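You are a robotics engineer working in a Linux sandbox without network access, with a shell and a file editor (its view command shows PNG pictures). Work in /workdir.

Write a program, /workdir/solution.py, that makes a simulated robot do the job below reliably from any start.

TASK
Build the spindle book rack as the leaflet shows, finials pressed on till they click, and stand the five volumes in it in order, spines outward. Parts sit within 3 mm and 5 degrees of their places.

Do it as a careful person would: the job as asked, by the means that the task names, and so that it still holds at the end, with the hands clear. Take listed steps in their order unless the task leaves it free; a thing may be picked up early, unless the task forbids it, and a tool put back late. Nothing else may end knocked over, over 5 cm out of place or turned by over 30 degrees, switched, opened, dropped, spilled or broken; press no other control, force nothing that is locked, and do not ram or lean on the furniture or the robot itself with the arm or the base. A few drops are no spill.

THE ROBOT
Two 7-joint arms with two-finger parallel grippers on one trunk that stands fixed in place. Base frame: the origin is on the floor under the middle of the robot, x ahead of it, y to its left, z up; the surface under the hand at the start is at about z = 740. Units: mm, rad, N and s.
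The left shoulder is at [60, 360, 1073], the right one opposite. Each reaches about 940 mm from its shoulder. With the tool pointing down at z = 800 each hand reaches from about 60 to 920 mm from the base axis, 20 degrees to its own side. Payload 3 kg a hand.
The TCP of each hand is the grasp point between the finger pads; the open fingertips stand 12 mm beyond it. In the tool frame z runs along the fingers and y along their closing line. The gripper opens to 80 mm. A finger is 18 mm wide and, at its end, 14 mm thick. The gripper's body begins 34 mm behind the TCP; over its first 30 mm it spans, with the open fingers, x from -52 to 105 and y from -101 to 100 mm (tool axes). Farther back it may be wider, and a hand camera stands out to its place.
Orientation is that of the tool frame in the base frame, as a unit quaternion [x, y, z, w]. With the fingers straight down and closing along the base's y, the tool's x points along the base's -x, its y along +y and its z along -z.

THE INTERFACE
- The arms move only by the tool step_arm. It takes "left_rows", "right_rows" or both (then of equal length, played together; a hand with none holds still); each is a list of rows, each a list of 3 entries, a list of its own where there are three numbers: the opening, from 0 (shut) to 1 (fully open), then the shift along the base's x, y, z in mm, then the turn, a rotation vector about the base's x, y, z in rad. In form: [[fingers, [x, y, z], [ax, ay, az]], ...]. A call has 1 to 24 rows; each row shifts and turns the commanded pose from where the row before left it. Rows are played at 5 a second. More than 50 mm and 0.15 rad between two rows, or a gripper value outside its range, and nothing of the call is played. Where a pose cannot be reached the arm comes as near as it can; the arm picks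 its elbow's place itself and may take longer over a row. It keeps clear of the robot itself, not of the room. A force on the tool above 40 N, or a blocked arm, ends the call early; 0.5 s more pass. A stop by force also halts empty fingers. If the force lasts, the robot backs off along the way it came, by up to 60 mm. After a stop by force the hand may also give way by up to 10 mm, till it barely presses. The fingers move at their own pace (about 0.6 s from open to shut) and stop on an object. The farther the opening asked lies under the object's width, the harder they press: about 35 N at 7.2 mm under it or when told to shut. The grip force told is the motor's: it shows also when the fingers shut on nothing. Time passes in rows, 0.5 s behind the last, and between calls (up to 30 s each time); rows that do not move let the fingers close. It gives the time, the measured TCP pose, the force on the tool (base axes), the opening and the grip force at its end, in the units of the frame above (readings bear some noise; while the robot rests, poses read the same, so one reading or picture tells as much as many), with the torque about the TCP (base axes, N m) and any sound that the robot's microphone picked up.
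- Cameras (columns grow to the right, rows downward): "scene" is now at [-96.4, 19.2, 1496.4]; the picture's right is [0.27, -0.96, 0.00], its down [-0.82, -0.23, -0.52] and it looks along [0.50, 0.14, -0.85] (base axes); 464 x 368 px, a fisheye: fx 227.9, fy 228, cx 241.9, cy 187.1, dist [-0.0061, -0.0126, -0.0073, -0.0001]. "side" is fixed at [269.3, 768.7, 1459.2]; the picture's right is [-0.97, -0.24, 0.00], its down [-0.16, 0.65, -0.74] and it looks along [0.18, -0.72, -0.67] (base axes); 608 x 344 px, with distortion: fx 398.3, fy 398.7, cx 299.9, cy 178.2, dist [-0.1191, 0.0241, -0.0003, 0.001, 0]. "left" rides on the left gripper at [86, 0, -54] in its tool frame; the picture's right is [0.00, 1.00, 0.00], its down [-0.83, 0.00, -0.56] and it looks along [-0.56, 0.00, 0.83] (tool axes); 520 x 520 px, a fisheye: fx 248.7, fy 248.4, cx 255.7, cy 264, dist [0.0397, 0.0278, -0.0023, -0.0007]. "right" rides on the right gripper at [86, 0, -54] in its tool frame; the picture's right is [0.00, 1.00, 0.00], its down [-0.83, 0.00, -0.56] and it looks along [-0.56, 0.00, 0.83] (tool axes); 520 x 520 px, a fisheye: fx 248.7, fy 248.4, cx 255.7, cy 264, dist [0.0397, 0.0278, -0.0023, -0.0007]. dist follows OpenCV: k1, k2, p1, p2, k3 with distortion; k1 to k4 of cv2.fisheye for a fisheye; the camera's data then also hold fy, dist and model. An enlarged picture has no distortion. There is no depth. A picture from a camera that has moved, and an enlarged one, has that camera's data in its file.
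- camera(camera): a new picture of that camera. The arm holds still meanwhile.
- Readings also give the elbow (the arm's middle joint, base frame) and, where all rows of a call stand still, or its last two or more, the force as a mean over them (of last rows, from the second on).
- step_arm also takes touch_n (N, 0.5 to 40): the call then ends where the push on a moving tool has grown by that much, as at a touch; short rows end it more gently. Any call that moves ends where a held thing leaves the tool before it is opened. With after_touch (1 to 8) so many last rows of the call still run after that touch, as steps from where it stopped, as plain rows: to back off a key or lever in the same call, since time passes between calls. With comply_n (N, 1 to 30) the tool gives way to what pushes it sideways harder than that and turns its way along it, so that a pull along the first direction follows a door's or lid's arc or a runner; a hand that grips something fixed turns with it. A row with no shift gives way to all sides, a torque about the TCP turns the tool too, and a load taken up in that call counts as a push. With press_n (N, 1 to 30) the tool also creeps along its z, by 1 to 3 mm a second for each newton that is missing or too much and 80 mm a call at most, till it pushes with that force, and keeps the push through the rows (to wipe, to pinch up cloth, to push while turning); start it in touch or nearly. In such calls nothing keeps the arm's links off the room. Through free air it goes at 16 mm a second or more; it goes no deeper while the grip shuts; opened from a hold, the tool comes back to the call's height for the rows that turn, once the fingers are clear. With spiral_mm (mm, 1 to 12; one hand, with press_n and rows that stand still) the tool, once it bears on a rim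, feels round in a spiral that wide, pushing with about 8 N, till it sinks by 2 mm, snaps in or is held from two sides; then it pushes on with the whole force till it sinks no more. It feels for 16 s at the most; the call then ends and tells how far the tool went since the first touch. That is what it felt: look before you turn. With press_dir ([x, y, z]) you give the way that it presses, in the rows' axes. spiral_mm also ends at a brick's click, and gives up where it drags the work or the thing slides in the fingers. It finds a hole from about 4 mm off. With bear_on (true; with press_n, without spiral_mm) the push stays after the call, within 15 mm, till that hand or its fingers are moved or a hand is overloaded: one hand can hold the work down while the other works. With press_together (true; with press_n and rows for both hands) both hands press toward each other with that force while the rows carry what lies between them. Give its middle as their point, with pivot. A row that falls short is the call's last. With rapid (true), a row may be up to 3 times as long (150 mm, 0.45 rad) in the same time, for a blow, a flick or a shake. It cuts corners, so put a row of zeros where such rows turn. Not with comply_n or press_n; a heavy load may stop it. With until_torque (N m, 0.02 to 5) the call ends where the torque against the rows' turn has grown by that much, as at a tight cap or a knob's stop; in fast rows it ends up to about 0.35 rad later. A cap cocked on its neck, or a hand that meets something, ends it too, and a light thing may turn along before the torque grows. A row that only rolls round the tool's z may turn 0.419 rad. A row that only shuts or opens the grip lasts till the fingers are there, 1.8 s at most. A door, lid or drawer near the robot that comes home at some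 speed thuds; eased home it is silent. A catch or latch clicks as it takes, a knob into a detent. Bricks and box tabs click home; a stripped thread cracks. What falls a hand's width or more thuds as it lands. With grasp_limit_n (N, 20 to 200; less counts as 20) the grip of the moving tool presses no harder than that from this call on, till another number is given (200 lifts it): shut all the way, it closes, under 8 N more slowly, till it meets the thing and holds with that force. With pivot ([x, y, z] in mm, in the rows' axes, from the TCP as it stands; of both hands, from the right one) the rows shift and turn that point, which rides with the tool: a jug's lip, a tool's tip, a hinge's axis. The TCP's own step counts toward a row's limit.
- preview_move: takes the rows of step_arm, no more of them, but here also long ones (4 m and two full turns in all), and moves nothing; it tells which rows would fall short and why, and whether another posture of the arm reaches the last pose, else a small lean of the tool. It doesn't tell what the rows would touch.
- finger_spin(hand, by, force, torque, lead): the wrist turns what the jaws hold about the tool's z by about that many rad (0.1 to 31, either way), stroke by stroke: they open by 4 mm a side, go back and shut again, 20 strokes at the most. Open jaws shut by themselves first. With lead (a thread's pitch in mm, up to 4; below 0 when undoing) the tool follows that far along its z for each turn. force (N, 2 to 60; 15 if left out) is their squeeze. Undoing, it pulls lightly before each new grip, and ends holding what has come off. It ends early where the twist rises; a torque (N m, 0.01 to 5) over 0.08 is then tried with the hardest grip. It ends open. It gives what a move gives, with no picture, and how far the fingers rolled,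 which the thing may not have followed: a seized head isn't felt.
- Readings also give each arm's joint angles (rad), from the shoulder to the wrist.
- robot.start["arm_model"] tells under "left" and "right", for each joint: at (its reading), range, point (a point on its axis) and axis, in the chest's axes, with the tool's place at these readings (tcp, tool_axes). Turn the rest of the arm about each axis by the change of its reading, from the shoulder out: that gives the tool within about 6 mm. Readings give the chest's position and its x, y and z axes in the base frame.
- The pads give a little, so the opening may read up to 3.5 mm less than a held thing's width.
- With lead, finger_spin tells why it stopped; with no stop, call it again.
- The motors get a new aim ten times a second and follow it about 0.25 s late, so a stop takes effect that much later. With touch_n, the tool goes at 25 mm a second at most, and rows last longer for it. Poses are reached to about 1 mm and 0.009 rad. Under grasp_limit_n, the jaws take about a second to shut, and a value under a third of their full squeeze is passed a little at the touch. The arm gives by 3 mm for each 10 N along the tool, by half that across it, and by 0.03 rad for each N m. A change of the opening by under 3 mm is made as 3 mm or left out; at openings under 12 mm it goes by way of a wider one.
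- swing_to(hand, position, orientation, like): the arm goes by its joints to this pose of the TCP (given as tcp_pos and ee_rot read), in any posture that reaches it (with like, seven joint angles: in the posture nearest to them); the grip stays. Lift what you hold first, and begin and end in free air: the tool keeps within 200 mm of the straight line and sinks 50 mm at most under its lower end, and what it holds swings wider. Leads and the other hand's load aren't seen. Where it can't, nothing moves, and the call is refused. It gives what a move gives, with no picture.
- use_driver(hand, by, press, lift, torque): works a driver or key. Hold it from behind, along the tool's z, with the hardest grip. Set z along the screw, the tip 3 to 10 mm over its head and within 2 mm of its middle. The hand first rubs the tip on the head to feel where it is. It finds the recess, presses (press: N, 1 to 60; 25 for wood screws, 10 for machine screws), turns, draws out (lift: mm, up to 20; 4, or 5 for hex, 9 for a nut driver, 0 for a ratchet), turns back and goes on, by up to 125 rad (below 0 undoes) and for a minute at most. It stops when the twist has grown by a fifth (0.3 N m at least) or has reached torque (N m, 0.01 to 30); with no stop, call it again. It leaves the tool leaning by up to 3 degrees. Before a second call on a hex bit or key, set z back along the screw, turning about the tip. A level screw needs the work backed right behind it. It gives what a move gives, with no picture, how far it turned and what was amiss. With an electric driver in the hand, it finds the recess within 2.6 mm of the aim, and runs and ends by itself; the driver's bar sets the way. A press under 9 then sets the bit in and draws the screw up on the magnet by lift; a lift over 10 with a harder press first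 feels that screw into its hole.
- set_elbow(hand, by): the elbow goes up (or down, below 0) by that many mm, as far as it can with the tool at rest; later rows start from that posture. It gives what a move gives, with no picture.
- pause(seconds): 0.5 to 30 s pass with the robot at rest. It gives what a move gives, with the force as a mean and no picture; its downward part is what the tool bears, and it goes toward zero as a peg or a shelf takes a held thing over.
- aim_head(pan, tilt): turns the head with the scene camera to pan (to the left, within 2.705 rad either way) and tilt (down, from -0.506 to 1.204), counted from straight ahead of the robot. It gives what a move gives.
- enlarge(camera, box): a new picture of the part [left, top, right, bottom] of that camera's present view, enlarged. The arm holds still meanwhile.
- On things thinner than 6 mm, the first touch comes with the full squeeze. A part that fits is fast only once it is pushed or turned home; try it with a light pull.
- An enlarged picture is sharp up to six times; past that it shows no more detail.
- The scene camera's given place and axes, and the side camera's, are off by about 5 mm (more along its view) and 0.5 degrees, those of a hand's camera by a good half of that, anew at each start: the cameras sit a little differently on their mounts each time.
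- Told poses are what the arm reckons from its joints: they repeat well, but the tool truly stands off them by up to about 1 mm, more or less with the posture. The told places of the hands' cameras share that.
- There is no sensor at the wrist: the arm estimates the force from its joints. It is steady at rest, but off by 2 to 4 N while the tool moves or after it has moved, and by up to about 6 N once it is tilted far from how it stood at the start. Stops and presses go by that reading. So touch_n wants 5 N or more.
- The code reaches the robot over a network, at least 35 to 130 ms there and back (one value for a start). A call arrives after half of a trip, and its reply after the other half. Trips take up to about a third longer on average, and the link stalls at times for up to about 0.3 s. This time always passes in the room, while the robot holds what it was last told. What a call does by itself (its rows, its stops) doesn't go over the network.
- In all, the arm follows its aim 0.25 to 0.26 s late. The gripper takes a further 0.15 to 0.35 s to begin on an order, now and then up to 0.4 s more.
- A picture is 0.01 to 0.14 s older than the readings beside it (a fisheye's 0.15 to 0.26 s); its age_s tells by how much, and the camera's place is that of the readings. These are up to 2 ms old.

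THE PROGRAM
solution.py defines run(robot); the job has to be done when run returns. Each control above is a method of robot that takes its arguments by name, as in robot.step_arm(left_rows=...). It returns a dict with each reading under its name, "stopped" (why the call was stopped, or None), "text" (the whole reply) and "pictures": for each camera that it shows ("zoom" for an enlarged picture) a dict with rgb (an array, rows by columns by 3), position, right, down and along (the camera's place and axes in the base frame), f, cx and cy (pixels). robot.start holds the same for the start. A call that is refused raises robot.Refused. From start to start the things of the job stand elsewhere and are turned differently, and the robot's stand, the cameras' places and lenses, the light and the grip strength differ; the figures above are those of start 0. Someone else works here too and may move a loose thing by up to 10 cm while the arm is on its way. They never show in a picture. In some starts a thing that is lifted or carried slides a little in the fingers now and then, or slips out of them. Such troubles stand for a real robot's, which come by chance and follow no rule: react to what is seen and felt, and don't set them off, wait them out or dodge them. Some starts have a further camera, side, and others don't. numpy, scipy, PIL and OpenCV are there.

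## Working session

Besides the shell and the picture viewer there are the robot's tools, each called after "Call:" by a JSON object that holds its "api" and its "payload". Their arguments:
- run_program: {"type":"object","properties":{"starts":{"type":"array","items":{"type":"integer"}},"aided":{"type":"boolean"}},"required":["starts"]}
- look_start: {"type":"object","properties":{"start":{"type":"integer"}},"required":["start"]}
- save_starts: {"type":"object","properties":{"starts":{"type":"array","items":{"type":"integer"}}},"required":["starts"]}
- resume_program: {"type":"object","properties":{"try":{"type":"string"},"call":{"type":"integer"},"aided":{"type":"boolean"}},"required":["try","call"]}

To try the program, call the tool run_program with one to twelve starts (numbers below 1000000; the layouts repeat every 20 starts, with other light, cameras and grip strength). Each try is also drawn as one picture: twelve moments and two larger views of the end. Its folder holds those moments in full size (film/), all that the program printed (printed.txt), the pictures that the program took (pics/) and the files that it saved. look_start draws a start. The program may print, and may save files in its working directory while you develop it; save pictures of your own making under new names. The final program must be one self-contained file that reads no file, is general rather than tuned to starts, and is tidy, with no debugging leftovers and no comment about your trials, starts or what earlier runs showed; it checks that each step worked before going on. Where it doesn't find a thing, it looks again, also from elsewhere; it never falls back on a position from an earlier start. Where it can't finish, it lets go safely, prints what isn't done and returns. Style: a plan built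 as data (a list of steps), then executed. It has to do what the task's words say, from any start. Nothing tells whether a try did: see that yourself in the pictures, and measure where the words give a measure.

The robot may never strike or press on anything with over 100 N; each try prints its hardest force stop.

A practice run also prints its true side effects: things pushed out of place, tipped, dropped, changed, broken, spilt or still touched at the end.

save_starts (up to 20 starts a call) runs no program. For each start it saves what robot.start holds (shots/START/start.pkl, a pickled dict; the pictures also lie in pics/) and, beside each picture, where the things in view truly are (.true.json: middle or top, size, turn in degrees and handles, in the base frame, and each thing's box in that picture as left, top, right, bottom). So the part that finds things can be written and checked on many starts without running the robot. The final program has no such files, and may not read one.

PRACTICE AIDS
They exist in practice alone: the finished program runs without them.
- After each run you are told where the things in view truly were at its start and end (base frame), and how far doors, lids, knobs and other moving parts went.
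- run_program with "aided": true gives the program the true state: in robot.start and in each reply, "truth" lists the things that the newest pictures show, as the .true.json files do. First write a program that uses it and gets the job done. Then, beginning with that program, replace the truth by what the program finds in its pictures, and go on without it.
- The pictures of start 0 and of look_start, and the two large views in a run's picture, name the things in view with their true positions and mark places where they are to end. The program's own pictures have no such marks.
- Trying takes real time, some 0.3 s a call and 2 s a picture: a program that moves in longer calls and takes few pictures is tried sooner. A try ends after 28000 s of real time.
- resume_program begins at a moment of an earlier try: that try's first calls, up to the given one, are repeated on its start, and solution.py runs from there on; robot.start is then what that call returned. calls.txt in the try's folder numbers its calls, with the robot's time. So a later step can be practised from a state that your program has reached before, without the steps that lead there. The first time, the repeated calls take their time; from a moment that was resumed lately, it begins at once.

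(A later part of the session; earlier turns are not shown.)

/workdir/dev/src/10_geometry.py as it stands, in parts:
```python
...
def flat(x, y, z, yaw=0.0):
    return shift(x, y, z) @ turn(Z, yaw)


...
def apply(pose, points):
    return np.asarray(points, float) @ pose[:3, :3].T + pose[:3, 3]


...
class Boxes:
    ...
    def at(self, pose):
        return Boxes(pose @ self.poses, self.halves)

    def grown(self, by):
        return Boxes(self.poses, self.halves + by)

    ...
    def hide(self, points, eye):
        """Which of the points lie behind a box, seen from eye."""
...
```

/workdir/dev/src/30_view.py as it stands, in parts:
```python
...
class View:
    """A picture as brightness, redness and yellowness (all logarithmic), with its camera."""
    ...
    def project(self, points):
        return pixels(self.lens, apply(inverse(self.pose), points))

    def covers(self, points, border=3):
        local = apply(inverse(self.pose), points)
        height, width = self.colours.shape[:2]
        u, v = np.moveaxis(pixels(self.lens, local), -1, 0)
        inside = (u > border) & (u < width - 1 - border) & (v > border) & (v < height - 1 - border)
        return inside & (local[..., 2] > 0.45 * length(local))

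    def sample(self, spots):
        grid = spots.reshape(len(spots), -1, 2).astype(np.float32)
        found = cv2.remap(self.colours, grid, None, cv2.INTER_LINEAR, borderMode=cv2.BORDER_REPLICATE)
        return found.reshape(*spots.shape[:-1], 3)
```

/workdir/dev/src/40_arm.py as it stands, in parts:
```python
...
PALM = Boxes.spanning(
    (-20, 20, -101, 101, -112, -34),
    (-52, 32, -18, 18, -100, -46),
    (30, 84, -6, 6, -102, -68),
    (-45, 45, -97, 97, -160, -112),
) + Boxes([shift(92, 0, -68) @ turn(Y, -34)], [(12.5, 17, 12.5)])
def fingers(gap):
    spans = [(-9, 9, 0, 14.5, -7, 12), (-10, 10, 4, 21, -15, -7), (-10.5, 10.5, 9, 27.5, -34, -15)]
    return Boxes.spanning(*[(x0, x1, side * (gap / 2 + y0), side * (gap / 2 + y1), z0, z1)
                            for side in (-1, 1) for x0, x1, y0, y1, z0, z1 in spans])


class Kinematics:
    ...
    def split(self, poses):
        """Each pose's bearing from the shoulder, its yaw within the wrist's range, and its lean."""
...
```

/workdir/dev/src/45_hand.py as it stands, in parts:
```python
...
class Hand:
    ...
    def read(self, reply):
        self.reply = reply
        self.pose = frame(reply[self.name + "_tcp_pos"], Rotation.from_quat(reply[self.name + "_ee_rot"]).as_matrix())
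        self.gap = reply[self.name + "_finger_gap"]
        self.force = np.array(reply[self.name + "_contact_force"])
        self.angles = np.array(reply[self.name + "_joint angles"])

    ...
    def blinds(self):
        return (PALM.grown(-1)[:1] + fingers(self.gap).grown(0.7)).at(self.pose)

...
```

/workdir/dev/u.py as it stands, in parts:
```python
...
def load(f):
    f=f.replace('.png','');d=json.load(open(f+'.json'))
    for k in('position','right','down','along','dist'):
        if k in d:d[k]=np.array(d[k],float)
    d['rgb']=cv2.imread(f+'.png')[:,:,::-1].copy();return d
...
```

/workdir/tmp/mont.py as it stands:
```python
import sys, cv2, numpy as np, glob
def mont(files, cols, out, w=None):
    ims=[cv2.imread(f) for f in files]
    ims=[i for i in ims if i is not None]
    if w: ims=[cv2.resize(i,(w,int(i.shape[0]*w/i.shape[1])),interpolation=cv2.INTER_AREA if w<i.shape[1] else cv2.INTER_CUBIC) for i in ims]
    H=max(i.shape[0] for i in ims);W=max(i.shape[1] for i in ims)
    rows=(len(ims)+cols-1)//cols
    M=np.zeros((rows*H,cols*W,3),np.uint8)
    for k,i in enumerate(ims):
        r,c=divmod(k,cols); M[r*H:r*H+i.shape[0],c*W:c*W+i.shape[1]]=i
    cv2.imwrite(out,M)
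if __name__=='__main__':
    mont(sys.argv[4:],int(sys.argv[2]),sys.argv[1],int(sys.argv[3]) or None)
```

View /workdir/tmp/a.png

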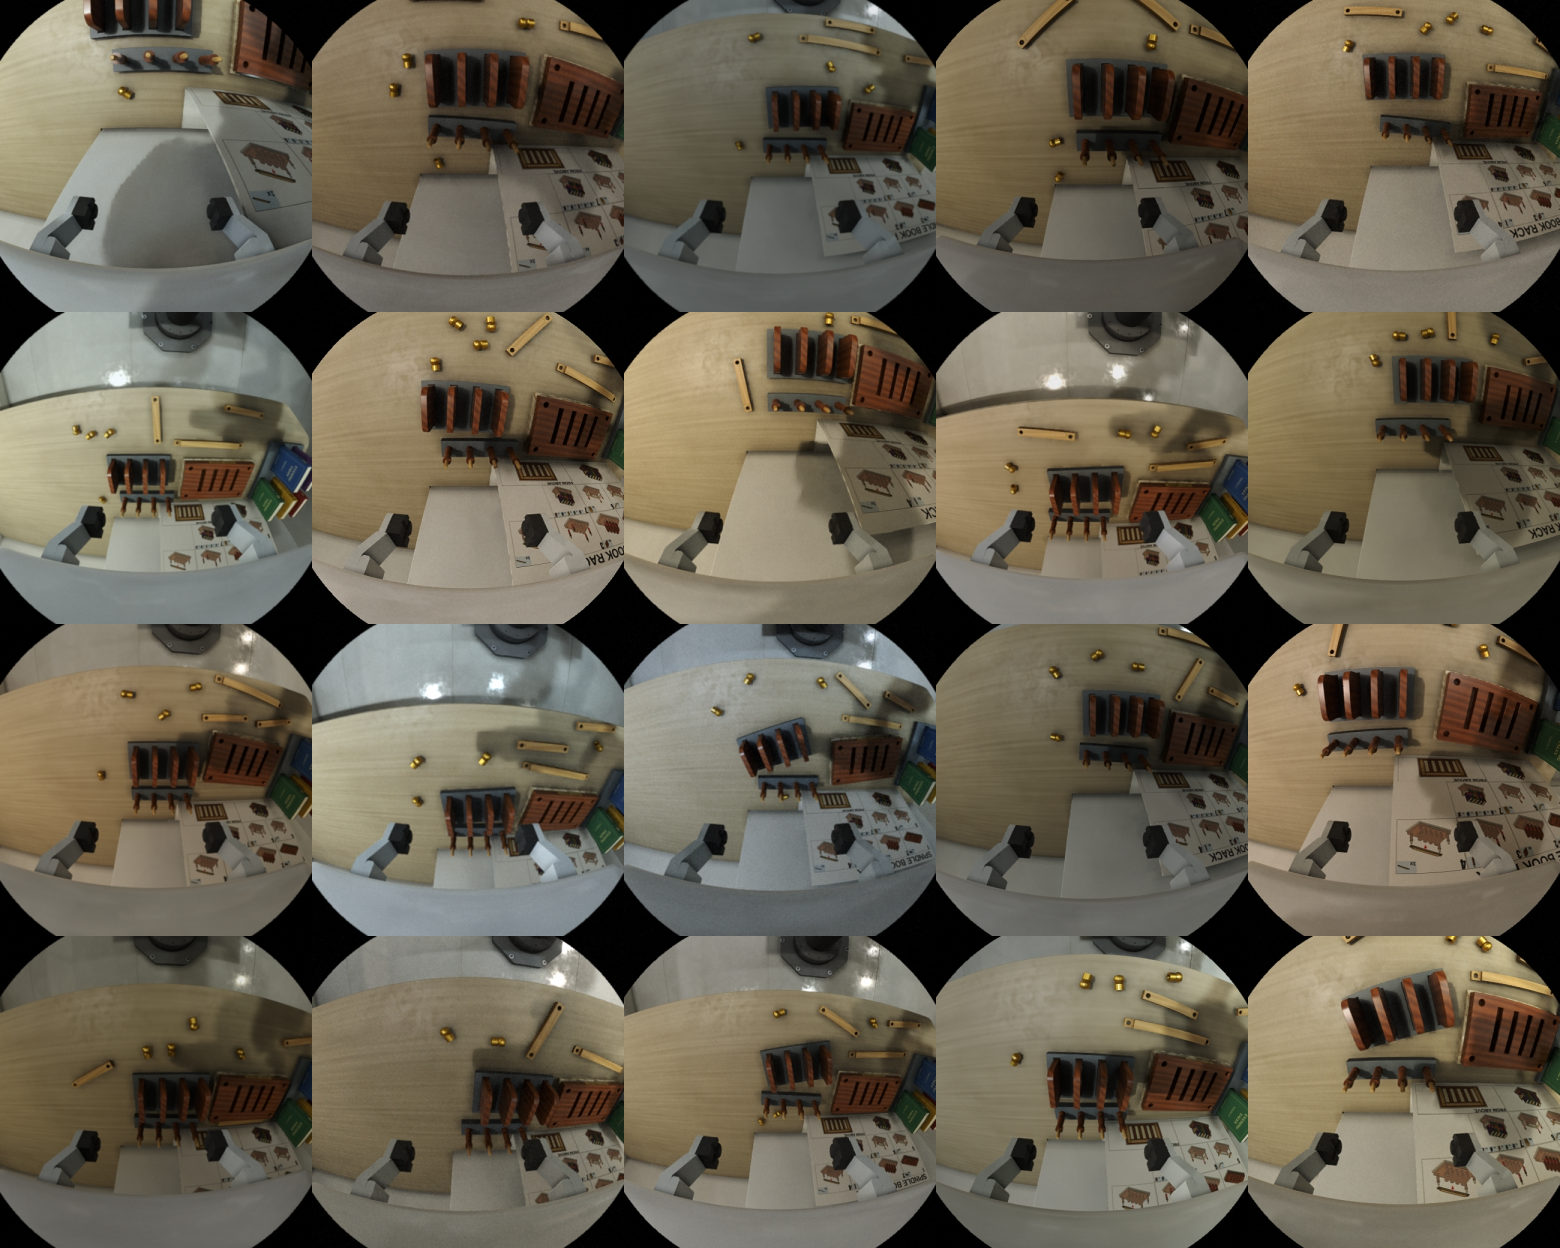

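Call:
{"api": "run_program", "payload": {"starts": [21,22,23,32,38,25], "aided": true}}

```text
start 21: the program ran to its end; ended at 57 s after 64 calls; force stops 0; side effects: none; picture: runs/011_start21/film.png
truly, at the start (base frame, mm): rack base middle [510.0, 18.0, 757.0], turned 86.0 degrees; spindle middle [595.0, -164.0, 796.0], turned -4.0 degrees; spindle middle [592.0, -214.0, 796.0], turned -4.0 degrees; spindle middle [588.0, -264.0, 796.0], turned -4.0 degrees; spindle middle [585.0, -314.0, 796.0], turned -4.0 degrees; long rail middle [352.0, 43.0, 747.0], turned -87.0 degrees; short rail middle [288.0, -11.0, 747.0], turned -14.0 degrees; short rail middle [322.0, -290.0, 747.0], turned 176.0 degrees; divider middle [485.0, -163.0, 784.0], turned -90.0 degrees; divider middle [485.0, -211.0, 784.0], turned -90.0 degrees; divider middle [485.0, -259.0, 784.0], turned -90.0 degrees; divider middle [485.0, -307.0, 784.0], turned -90.0 degrees; red volume middle [553.0, 338.0, 817.0], turned -98.0 degrees; blue volume middle [405.0, 259.0, 817.0], turned -98.0 degrees; yellow volume middle [544.0, 273.0, 817.0], turned -98.0 degrees; green volume middle [535.0, 207.0, 817.0], turned -98.0 degrees
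truly, at the end (base frame, mm): rack base middle [510.0, 18.0, 757.0], turned 86.0 degrees; spindle middle [595.0, -164.0, 796.0], turned -4.0 degrees; spindle middle [592.0, -214.0, 796.0], turned -4.0 degrees; spindle middle [588.0, -264.0, 796.0], turned -4.0 degrees; spindle middle [585.0, -314.0, 796.0], turned -4.0 degrees; long rail middle [352.0, 43.0, 747.0], turned -87.0 degrees; short rail middle [288.0, -11.0, 747.0], turned -14.0 degrees; short rail middle [322.0, -290.0, 747.0], turned 176.0 degrees; divider middle [485.0, -163.0, 784.0], turned -90.0 degrees; divider middle [485.0, -211.0, 784.0], turned -90.0 degrees; divider middle [485.0, -259.0, 784.0], turned -90.0 degrees; divider middle [485.0, -307.0, 784.0], turned -90.0 degrees; red volume middle [553.0, 338.0, 817.0], turned -98.0 degrees; blue volume middle [405.0, 259.0, 817.0], turned -98.0 degrees; yellow volume middle [544.0, 273.0, 817.0], turned -98.0 degrees; green volume middle [535.0, 207.0, 817.0], turned -98.0 degrees

start 22: the program ran to its end; ended at 63 s after 64 calls; force stops 0; side effects: none; picture: runs/011_start22/film.png
truly, at the start (base frame, mm): rack base middle [727.0, 135.0, 757.0], turned -90.0 degrees; spindle middle [795.0, -60.0, 796.0], turned 0.0 degrees; spindle middle [795.0, -110.0, 796.0], turned 0.0 degrees; spindle middle [795.0, -160.0, 796.0], turned 0.0 degrees; spindle middle [795.0, -210.0, 796.0], turned 0.0 degrees; long rail middle [506.0, -25.0, 747.0], turned 89.0 degrees; short rail middle [494.0, 235.0, 747.0], turned 8.0 degrees; short rail middle [457.0, -10.0, 747.0], turned -179.0 degrees; divider middle [675.0, -48.0, 784.0], turned -87.0 degrees; divider middle [678.0, -96.0, 784.0], turned -87.0 degrees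; divider middle [680.0, -144.0, 784.0], turned -87.0 degrees; divider middle [682.0, -192.0, 784.0], turned -87.0 degrees; red volume middle [746.0, 451.0, 817.0], turned -86.0 degrees; blue volume middle [617.0, 344.0, 817.0], turned -86.0 degrees; yellow volume middle [750.0, 385.0, 817.0], turned -86.0 degrees; green volume middle [754.0, 319.0, 817.0], turned -86.0 degrees
truly, at the end (base frame, mm): rack base middle [727.0, 135.0, 757.0], turned -90.0 degrees; spindle middle [795.0, -60.0, 796.0], turned 0.0 degrees; spindle middle [795.0, -110.0, 796.0], turned 0.0 degrees; spindle middle [795.0, -160.0, 796.0], turned 0.0 degrees; spindle middle [795.0, -210.0, 796.0], turned 0.0 degrees; long rail middle [506.0, -25.0, 747.0], turned 89.0 degrees; short rail middle [494.0, 235.0, 747.0], turned 8.0 degrees; short rail middle [457.0, -10.0, 747.0], turned -179.0 degrees; divider middle [675.0, -48.0, 784.0], turned -87.0 degrees; divider middle [678.0, -96.0, 784.0], turned -87.0 degrees; divider middle [680.0, -144.0, 784.0], turned -87.0 degrees; divider middle [682.0, -192.0, 784.0], turned -87.0 degrees; red volume middle [746.0, 451.0, 817.0], turned -86.0 degrees; blue volume middle [617.0, 344.0, 817.0], turned -86.0 degrees; yellow volume middle [750.0, 385.0, 817.0], turned -86.0 degrees; green volume middle [754.0, 319.0, 817.0], turned -86.0 degrees

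start 23: the program ran to its end; ended at 61 s after 64 calls; force stops 0; side effects: none; picture: runs/011_start23/film.png
truly, at the start (base frame, mm): rack base middle [562.0, 72.0, 757.0], turned -93.0 degrees; spindle middle [635.0, -91.0, 796.0], turned 0.0 degrees; spindle middle [635.0, -141.0, 796.0], turned 0.0 degrees; spindle middle [636.0, -191.0, 796.0], turned 0.0 degrees; spindle middle [636.0, -241.0, 796.0], turned 0.0 degrees; long rail middle [385.0, 73.0, 747.0], turned 89.0 degrees; short rail middle [357.0, -124.0, 747.0], turned 149.0 degrees; short rail middle [391.0, -313.0, 747.0], turned -140.0 degrees; divider middle [522.0, -107.0, 784.0], turned -89.0 degrees; divider middle [522.0, -155.0, 784.0], turned -89.0 degrees; divider middle [523.0, -203.0, 784.0], turned -89.0 degrees; divider middle [523.0, -251.0, 784.0], turned -89.0 degrees; red volume middle [606.0, 397.0, 817.0], turned -95.0 degrees; blue volume middle [461.0, 312.0, 817.0], turned -95.0 degrees; yellow volume middle [600.0, 332.0, 817.0], turned -95.0 degrees; green volume middle [594.0, 266.0, 817.0], turned -95.0 degrees
truly, at the end (base frame, mm): rack base middle [562.0, 72.0, 757.0], turned -93.0 degrees; spindle middle [635.0, -91.0, 796.0], turned 0.0 degrees; spindle middle [635.0, -141.0, 796.0], turned 0.0 degrees; spindle middle [636.0, -191.0, 796.0], turned 0.0 degrees; spindle middle [636.0, -241.0, 796.0], turned 0.0 degrees; long rail middle [385.0, 73.0, 747.0], turned 89.0 degrees; short rail middle [357.0, -124.0, 747.0], turned 149.0 degrees; short rail middle [391.0, -313.0, 747.0], turned -140.0 degrees; divider middle [522.0, -107.0, 784.0], turned -89.0 degrees; divider middle [522.0, -155.0, 784.0], turned -89.0 degrees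; divider middle [523.0, -203.0, 784.0], turned -89.0 degrees; divider middle [523.0, -251.0, 784.0], turned -89.0 degrees; red volume middle [606.0, 397.0, 817.0], turned -95.0 degrees; blue volume middle [461.0, 312.0, 817.0], turned -95.0 degrees; yellow volume middle [600.0, 332.0, 817.0], turned -95.0 degrees; green volume middle [594.0, 266.0, 817.0], turned -95.0 degrees

start 32: the program ran to its end; ended at 63 s after 64 calls; force stops 0; side effects: none; picture: runs/011_start32/film.png
truly, at the start (base frame, mm): rack base middle [655.0, 65.0, 757.0], turned -81.0 degrees; spindle middle [745.0, -110.0, 796.0], turned 0.0 degrees; spindle middle [745.0, -160.0, 796.0], turned 0.0 degrees; spindle middle [745.0, -210.0, 796.0], turned 0.0 degrees; spindle middle [745.0, -260.0, 796.0], turned 0.0 degrees; long rail middle [535.0, 70.0, 747.0], turned -90.0 degrees; short rail middle [462.0, 146.0, 747.0], turned -12.0 degrees; short rail middle [457.0, -17.0, 747.0], turned 145.0 degrees; divider middle [601.0, -158.0, 784.0], turned -72.0 degrees; divider middle [616.0, -204.0, 784.0], turned -72.0 degrees; divider middle [631.0, -250.0, 784.0], turned -72.0 degrees; divider middle [646.0, -295.0, 784.0], turned -72.0 degrees; red volume middle [696.0, 397.0, 817.0], turned -88.0 degrees; blue volume middle [564.0, 293.0, 817.0], turned -88.0 degrees; yellow volume middle [698.0, 331.0, 817.0], turned -88.0 degrees; green volume middle [701.0, 265.0, 817.0], turned -88.0 degrees
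truly, at the end (base frame, mm): rack base middle [655.0, 65.0, 757.0], turned -81.0 degrees; spindle middle [745.0, -110.0, 796.0], turned 0.0 degrees; spindle middle [745.0, -160.0, 796.0], turned 0.0 degrees; spindle middle [745.0, -210.0, 796.0], turned 0.0 degrees; spindle middle [745.0, -260.0, 796.0], turned 0.0 degrees; long rail middle [535.0, 70.0, 747.0], turned -90.0 degrees; short rail middle [462.0, 146.0, 747.0], turned -12.0 degrees; short rail middle [457.0, -17.0, 747.0], turned 145.0 degrees; divider middle [601.0, -158.0, 784.0], turned -72.0 degrees; divider middle [616.0, -204.0, 784.0], turned -72.0 degrees; divider middle [631.0, -250.0, 784.0], turned -72.0 degrees; divider middle [646.0, -295.0, 784.0], turned -72.0 degrees; red volume middle [696.0, 397.0, 817.0], turned -88.0 degrees; blue volume middle [564.0, 293.0, 817.0], turned -88.0 degrees; yellow volume middle [698.0, 331.0, 817.0], turned -88.0 degrees; green volume middle [701.0, 265.0, 817.0], turned -88.0 degrees

start 38: the program ran to its end; ended at 64 s after 64 calls; force stops 0; side effects: none; picture: runs/011_start38/film.png
truly, at the start (base frame, mm): rack base middle [658.0, 18.0, 757.0], turned -93.0 degrees; spindle middle [745.0, -160.0, 796.0], turned 0.0 degrees; spindle middle [745.0, -210.0, 796.0], turned 0.0 degrees; spindle middle [745.0, -260.0, 796.0], turned 0.0 degrees; spindle middle [745.0, -310.0, 796.0], turned 0.0 degrees; long rail middle [531.0, -61.0, 747.0], turned -95.0 degrees; short rail middle [435.0, 174.0, 747.0], turned -164.0 degrees; short rail middle [475.0, -75.0, 747.0], turned -11.0 degrees; divider middle [649.0, -168.0, 784.0], turned -93.0 degrees; divider middle [647.0, -215.0, 784.0], turned -93.0 degrees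; divider middle [644.0, -263.0, 784.0], turned -93.0 degrees; divider middle [642.0, -311.0, 784.0], turned -93.0 degrees; red volume middle [713.0, 331.0, 817.0], turned -90.0 degrees; blue volume middle [577.0, 232.0, 817.0], turned -90.0 degrees; yellow volume middle [713.0, 265.0, 817.0], turned -90.0 degrees; green volume middle [713.0, 199.0, 817.0], turned -90.0 degrees
truly, at the end (base frame, mm): rack base middle [658.0, 18.0, 757.0], turned -93.0 degrees; spindle middle [745.0, -160.0, 796.0], turned 0.0 degrees; spindle middle [745.0, -210.0, 796.0], turned 0.0 degrees; spindle middle [745.0, -260.0, 796.0], turned 0.0 degrees; spindle middle [745.0, -310.0, 796.0], turned 0.0 degrees; long rail middle [531.0, -61.0, 747.0], turned -95.0 degrees; short rail middle [435.0, 174.0, 747.0], turned -164.0 degrees; short rail middle [475.0, -75.0, 747.0], turned -11.0 degrees; divider middle [649.0, -168.0, 784.0], turned -93.0 degrees; divider middle [647.0, -215.0, 784.0], turned -93.0 degrees; divider middle [644.0, -263.0, 784.0], turned -93.0 degrees; divider middle [642.0, -311.0, 784.0], turned -93.0 degrees; red volume middle [713.0, 331.0, 817.0], turned -90.0 degrees; blue volume middle [577.0, 232.0, 817.0], turned -90.0 degrees; yellow volume middle [713.0, 265.0, 817.0], turned -90.0 degrees; green volume middle [713.0, 199.0, 817.0], turned -90.0 degrees

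start 25: the program ran to its end; ended at 61 s after 64 calls; force stops 0; side effects: none; picture: runs/011_start25/film.png
truly, at the start (base frame, mm): rack base middle [717.0, 52.0, 757.0], turned -90.0 degrees; spindle middle [795.0, -110.0, 796.0], turned 0.0 degrees; spindle middle [795.0, -160.0, 796.0], turned 0.0 degrees; spindle middle [795.0, -210.0, 796.0], turned 0.0 degrees; spindle middle [795.0, -260.0, 796.0], turned 0.0 degrees; long rail middle [591.0, 9.0, 747.0], turned -91.0 degrees; short rail middle [486.0, 97.0, 747.0], turned -4.0 degrees; short rail middle [526.0, -152.0, 747.0], turned 93.0 degrees; divider middle [684.0, -135.0, 784.0], turned -91.0 degrees; divider middle [684.0, -183.0, 784.0], turned -91.0 degrees; divider middle [683.0, -231.0, 784.0], turned -91.0 degrees; divider middle [682.0, -279.0, 784.0], turned -91.0 degrees; red volume middle [763.0, 381.0, 817.0], turned -90.0 degrees; blue volume middle [627.0, 282.0, 817.0], turned -90.0 degrees; yellow volume middle [763.0, 315.0, 817.0], turned -90.0 degrees; green volume middle [763.0, 249.0, 817.0], turned -90.0 degrees
truly, at the end (base frame, mm): rack base middle [717.0, 52.0, 757.0], turned -90.0 degrees; spindle middle [795.0, -110.0, 796.0], turned 0.0 degrees; spindle middle [795.0, -160.0, 796.0], turned 0.0 degrees; spindle middle [795.0, -210.0, 796.0], turned 0.0 degrees; spindle middle [795.0, -260.0, 796.0], turned 0.0 degrees; long rail middle [591.0, 9.0, 747.0], turned -91.0 degrees; short rail middle [486.0, 97.0, 747.0], turned -4.0 degrees; short rail middle [526.0, -152.0, 747.0], turned 93.0 degrees; divider middle [684.0, -135.0, 784.0], turned -91.0 degrees; divider middle [684.0, -183.0, 784.0], turned -91.0 degrees; divider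 middle [683.0, -231.0, 784.0], turned -91.0 degrees; divider middle [682.0, -279.0, 784.0], turned -91.0 degrees; red volume middle [763.0, 381.0, 817.0], turned -90.0 degrees; blue volume middle [627.0, 282.0, 817.0], turned -90.0 degrees; yellow volume middle [763.0, 315.0, 817.0], turned -90.0 degrees; green volume middle [763.0, 249.0, 817.0], turned -90.0 degrees
```

```bash
cd /workdir; P=runs/011_start22/pics; Q=runs/011_start32/pics; ls $P | grep png | tr '\n' ' '; python3 tmp/mont.py tmp/a.png 3 0 $P/018_zoom.png $P/025_zoom.png $P/031_zoom.png $Q/035_zoom.png $Q/067_zoom.png $Q/061_zoom.png
```

```text
000_left.png 000_right.png 000_scene.png 000_side.png 005_right.png 007_right.png 009_right.png 012_right.png 013_zoom.png 014_zoom.png 015_zoom.png 018_zoom.png 020_right.png 021_zoom.png 022_zoom.png 025_zoom.png 031_zoom.png 035_zoom.png 041_left.png 043_left.png 046_left.png 048_left.png 049_zoom.png 050_zoom.png 051_zoom.png 054_zoom.png 057_left.png 058_zoom.png 059_zoom.png 061_zoom.png 067_zoom.png 072_zoom.png [ WARN:0@0.034] global loadsave.cpp:275 findDecoder imread_('runs/011_start32/pics/035_zoom.png'): can't open/read file: check file path/integrity
```

View /workdir/tmp/a.png

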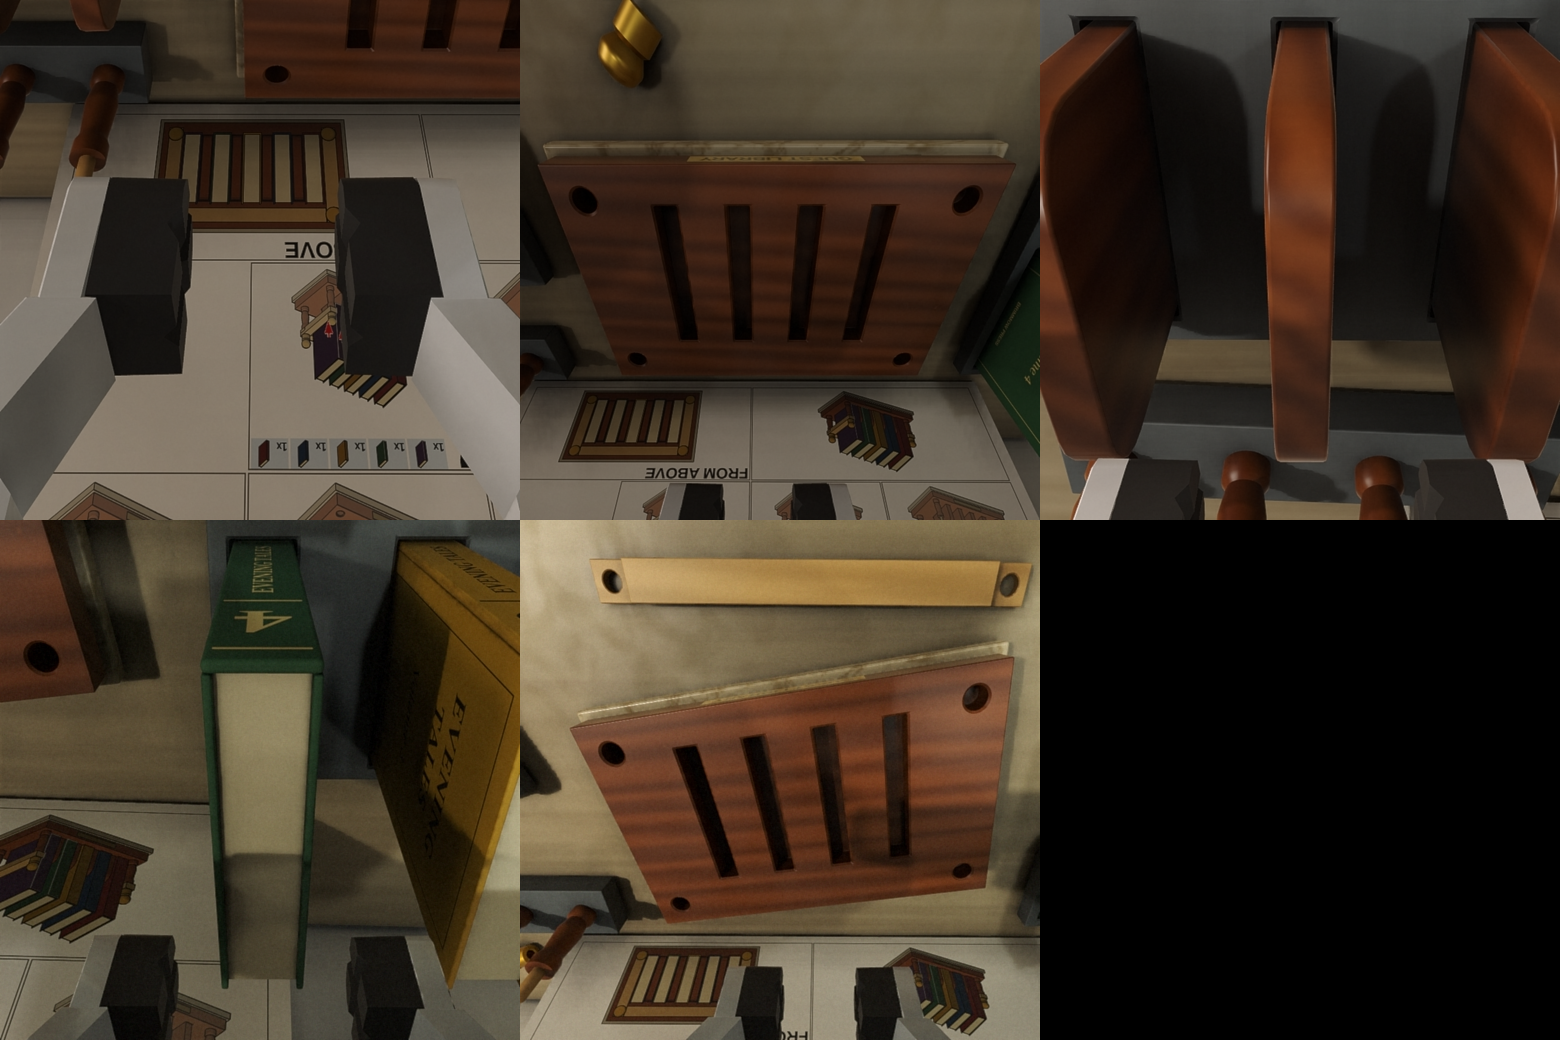

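```bash
cd /workdir; cat > dev/d.py <<'E'
import pickle,glob,sys,cv2,numpy as np
exec(''.join(open(f).read() for f in sorted(glob.glob('/workdir/dev/src/*.py'))))
np.set_printoptions(precision=2,suppress=True,linewidth=170)
def datasets():
    for f in sorted(glob.glob('/workdir/runs/01[01]_*/data.pkl')):
        d=pickle.load(open(f,'rb'));d['n']=int(f.split('start')[1].split('/')[0]);yield d
def T(d,n): return [t for t in d['truth'] if t['name']==n]
def tp(t): return flat(*t['centre'][:2],t['foot_top_z'][0],t['yaw'])
def V(x,corr=np.eye(4)): return View(x['pic'],corr,(PALM.grown(-1)[:1]+fingers(x['gap']).grown(.7)).at(x['pose']))
def views(d,tags,hand=None): return [V(x) for x in d['data'] if x['tag'] in tags and hand in(None,x['hand'])]
def mont(ims,out,cols):
    h=max(i.shape[0] for i in ims);w=max(i.shape[1] for i in ims)
    ims=[np.pad(i,((0,h-i.shape[0]),(0,w-i.shape[1]),(0,0))) for i in ims]
    while len(ims)%cols: ims.append(ims[0]*0)
    cv2.imwrite(out,np.vstack([np.hstack(ims[i:i+cols]) for i in range(0,len(ims),cols)]))
E
cat > tmp/c.py <<'E'
import sys;sys.path.insert(0,'/workdir/dev')
from d import *
def med(v,P):
    P=np.array(P,float);ok=v.covers(P)&~v.blinds.hide(P,v.eye)
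    return np.median(v.sample(v.project(P[ok])[None])[0],0) if ok.any() else np.full(3,np.nan)
for d in datasets():
    print('start',d['n'])
    B=tp(T(d,'rack base')[0]);L=tp(T(d,'long rail')[0])
    for hand in('right','left'):
      for x in d['data']:
        if x['hand']!=hand or x['tag'] not in('in',):continue
        v=V(x);bx,by=B[:2,3]
        g=np.array([(bx+a,by+b,740) for a in range(-230,-90,10) for b in range(-350,100,10)])
        t=med(v,g);o={'table':t}
        o['base']=med(v,apply(B,[(u,55,34) for u in range(-80,80,5)]))-t
        o['rail']=med(v,apply(L,[(u,0,14) for u in range(-80,80,5)]))-t
        o['body']=np.median(v.colours[490:510,200:320].reshape(-1,3),0)-t
        if hand=='right':
            o['div']=med(v,apply(tp(T(d,'divider')[1]),[(0,u,76) for u in range(-30,30,5)]))-t
            o['pin']=med(v,apply(tp(T(d,'spindle')[1]),[(0,0,u) for u in range(78,92,2)]))-t
        else:
            G=tp(T(d,'green volume')[0])
            o['page']=med(v,apply(G,[(0,u,140) for u in range(-30,30,5)]))-t
            o['green']=med(v,apply(G,[(12,u,100) for u in range(-30,30,5)]))-t
            o['blue']=med(v,apply(tp(T(d,'blue volume')[0]),[(12,u,100) for u in range(-30,30,5)]))-t
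        print(' ',hand[0],' '.join(f'{k}{np.round(c.astype(float),2)}' for k,c in o.items()))
E
python3 tmp/c.py
```

```text
start 24
  r table[4.8  0.05 0.19] base[-1.    0.51  0.29] rail[-0.16  0.13  0.29] body[-0.25 -0.06 -0.14] div[-0.74  0.4   0.17] pin[-0.87  0.23  0.41]
  l table[4.25 0.08 0.25] base[-0.45  0.46  0.21] rail[0.3  0.13 0.25] body[ 0.2  -0.08 -0.19] page[ 0.79 -0.06 -0.11] green[-0.26 -0.29  0.18] blue[-0.82 -0.31 -0.44]
start 35
  r table[4.9  0.09 0.18] base[-0.93  0.5   0.29] rail[-0.54  0.18  0.35] body[-0.21 -0.05 -0.11] div[-0.95  0.4   0.14] pin[-0.63  0.2   0.33]
  l table[4.85 0.08 0.18] base[-1.03  0.48  0.27] rail[-0.4   0.18  0.37] body[-0.21 -0.07 -0.11] page[ 0.22 -0.05 -0.03] green[-0.75 -0.28  0.23] blue[-0.84 -0.17 -0.27]
start 21
  r table[4.78 0.11 0.35] base[-0.63  0.45  0.2 ] rail[0.13 0.07 0.2 ] body[ 0.3  -0.09 -0.22] div[-0.82  0.46  0.16] pin[-0.61  0.2   0.27]
  l table[4.26 0.09 0.37] base[-0.52  0.39  0.11] rail[0.25 0.1  0.24] body[ 0.51 -0.12 -0.25] page[ 0.78 -0.09 -0.14] green[-0.14 -0.27  0.12] blue[-0.18 -0.18 -0.28]
start 22
  r table[4.57 0.13 0.27] base[-0.9   0.44  0.2 ] rail[0.12 0.1  0.22] body[ 0.27 -0.06 -0.18] div[-0.78  0.4   0.11] pin[nan nan nan]
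  l table[4.47 0.13 0.29] base[-0.75  0.4   0.17] rail[0.23 0.07 0.14] body[ 0.41 -0.07 -0.19] page[ 0.46 -0.07 -0.07] green[-0.54 -0.4   0.18] blue[-0.33 -0.14 -0.28]
start 23
  r table[5.04 0.06 0.14] base[-1.01  0.52  0.33] rail[0.06 0.08 0.17] body[-0.28 -0.06 -0.11] div[-0.75  0.45  0.25] pin[-1.    0.27  0.5 ]
  l table[4.84 0.03 0.14] base[-0.91  0.49  0.27] rail[0.09 0.08 0.13] body[-0.13 -0.08 -0.13] page[ 0.35 -0.05 -0.05] green[-0.68 -0.28  0.28] blue[-0.93 -0.16 -0.22]
start 25
  r table[4.72 0.18 0.37] base[-0.86  0.44  0.19] rail[-0.19  0.13  0.28] body[ 0.16 -0.11 -0.23] div[-0.81  0.42  0.13] pin[-0.84  0.24  0.39]
  l table[4.52 0.12 0.31] base[-0.92  0.41  0.2 ] rail[-0.04  0.12  0.25] body[ 0.18 -0.12 -0.23] page[ 0.3  -0.07 -0.04] green[-0.57 -0.31  0.16] blue[-0.58 -0.28 -0.43]
start 32
  r table[4.91 0.09 0.27] base[-0.93  0.49  0.28] rail[-0.32  0.12  0.27] body[-0.32 -0.08 -0.15] div[-0.78  0.48  0.21] pin[-0.57  0.07  0.07]
  l table[4.97 0.11 0.27] base[-0.93  0.46  0.25] rail[-0.14  0.12  0.29] body[-0.26 -0.08 -0.15] page[ 0.24 -0.06 -0.06] green[-0.76 -0.28  0.2 ] blue[-0.67 -0.1  -0.18]
start 38
  r table[4.56 0.09 0.33] base[-0.91  0.44  0.21] rail[0.01 0.13 0.27] body[ 0.22 -0.11 -0.27] div[-0.83  0.4   0.12] pin[-0.92  0.18  0.25]
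  l table[4.54 0.11 0.37] base[-0.9   0.4   0.18] rail[-0.01  0.12  0.21] body[ 0.23 -0.13 -0.28] page[ 0.35 -0.06 -0.05] green[-0.46 -0.31  0.07] blue[-0.32 -0.19 -0.35]
```

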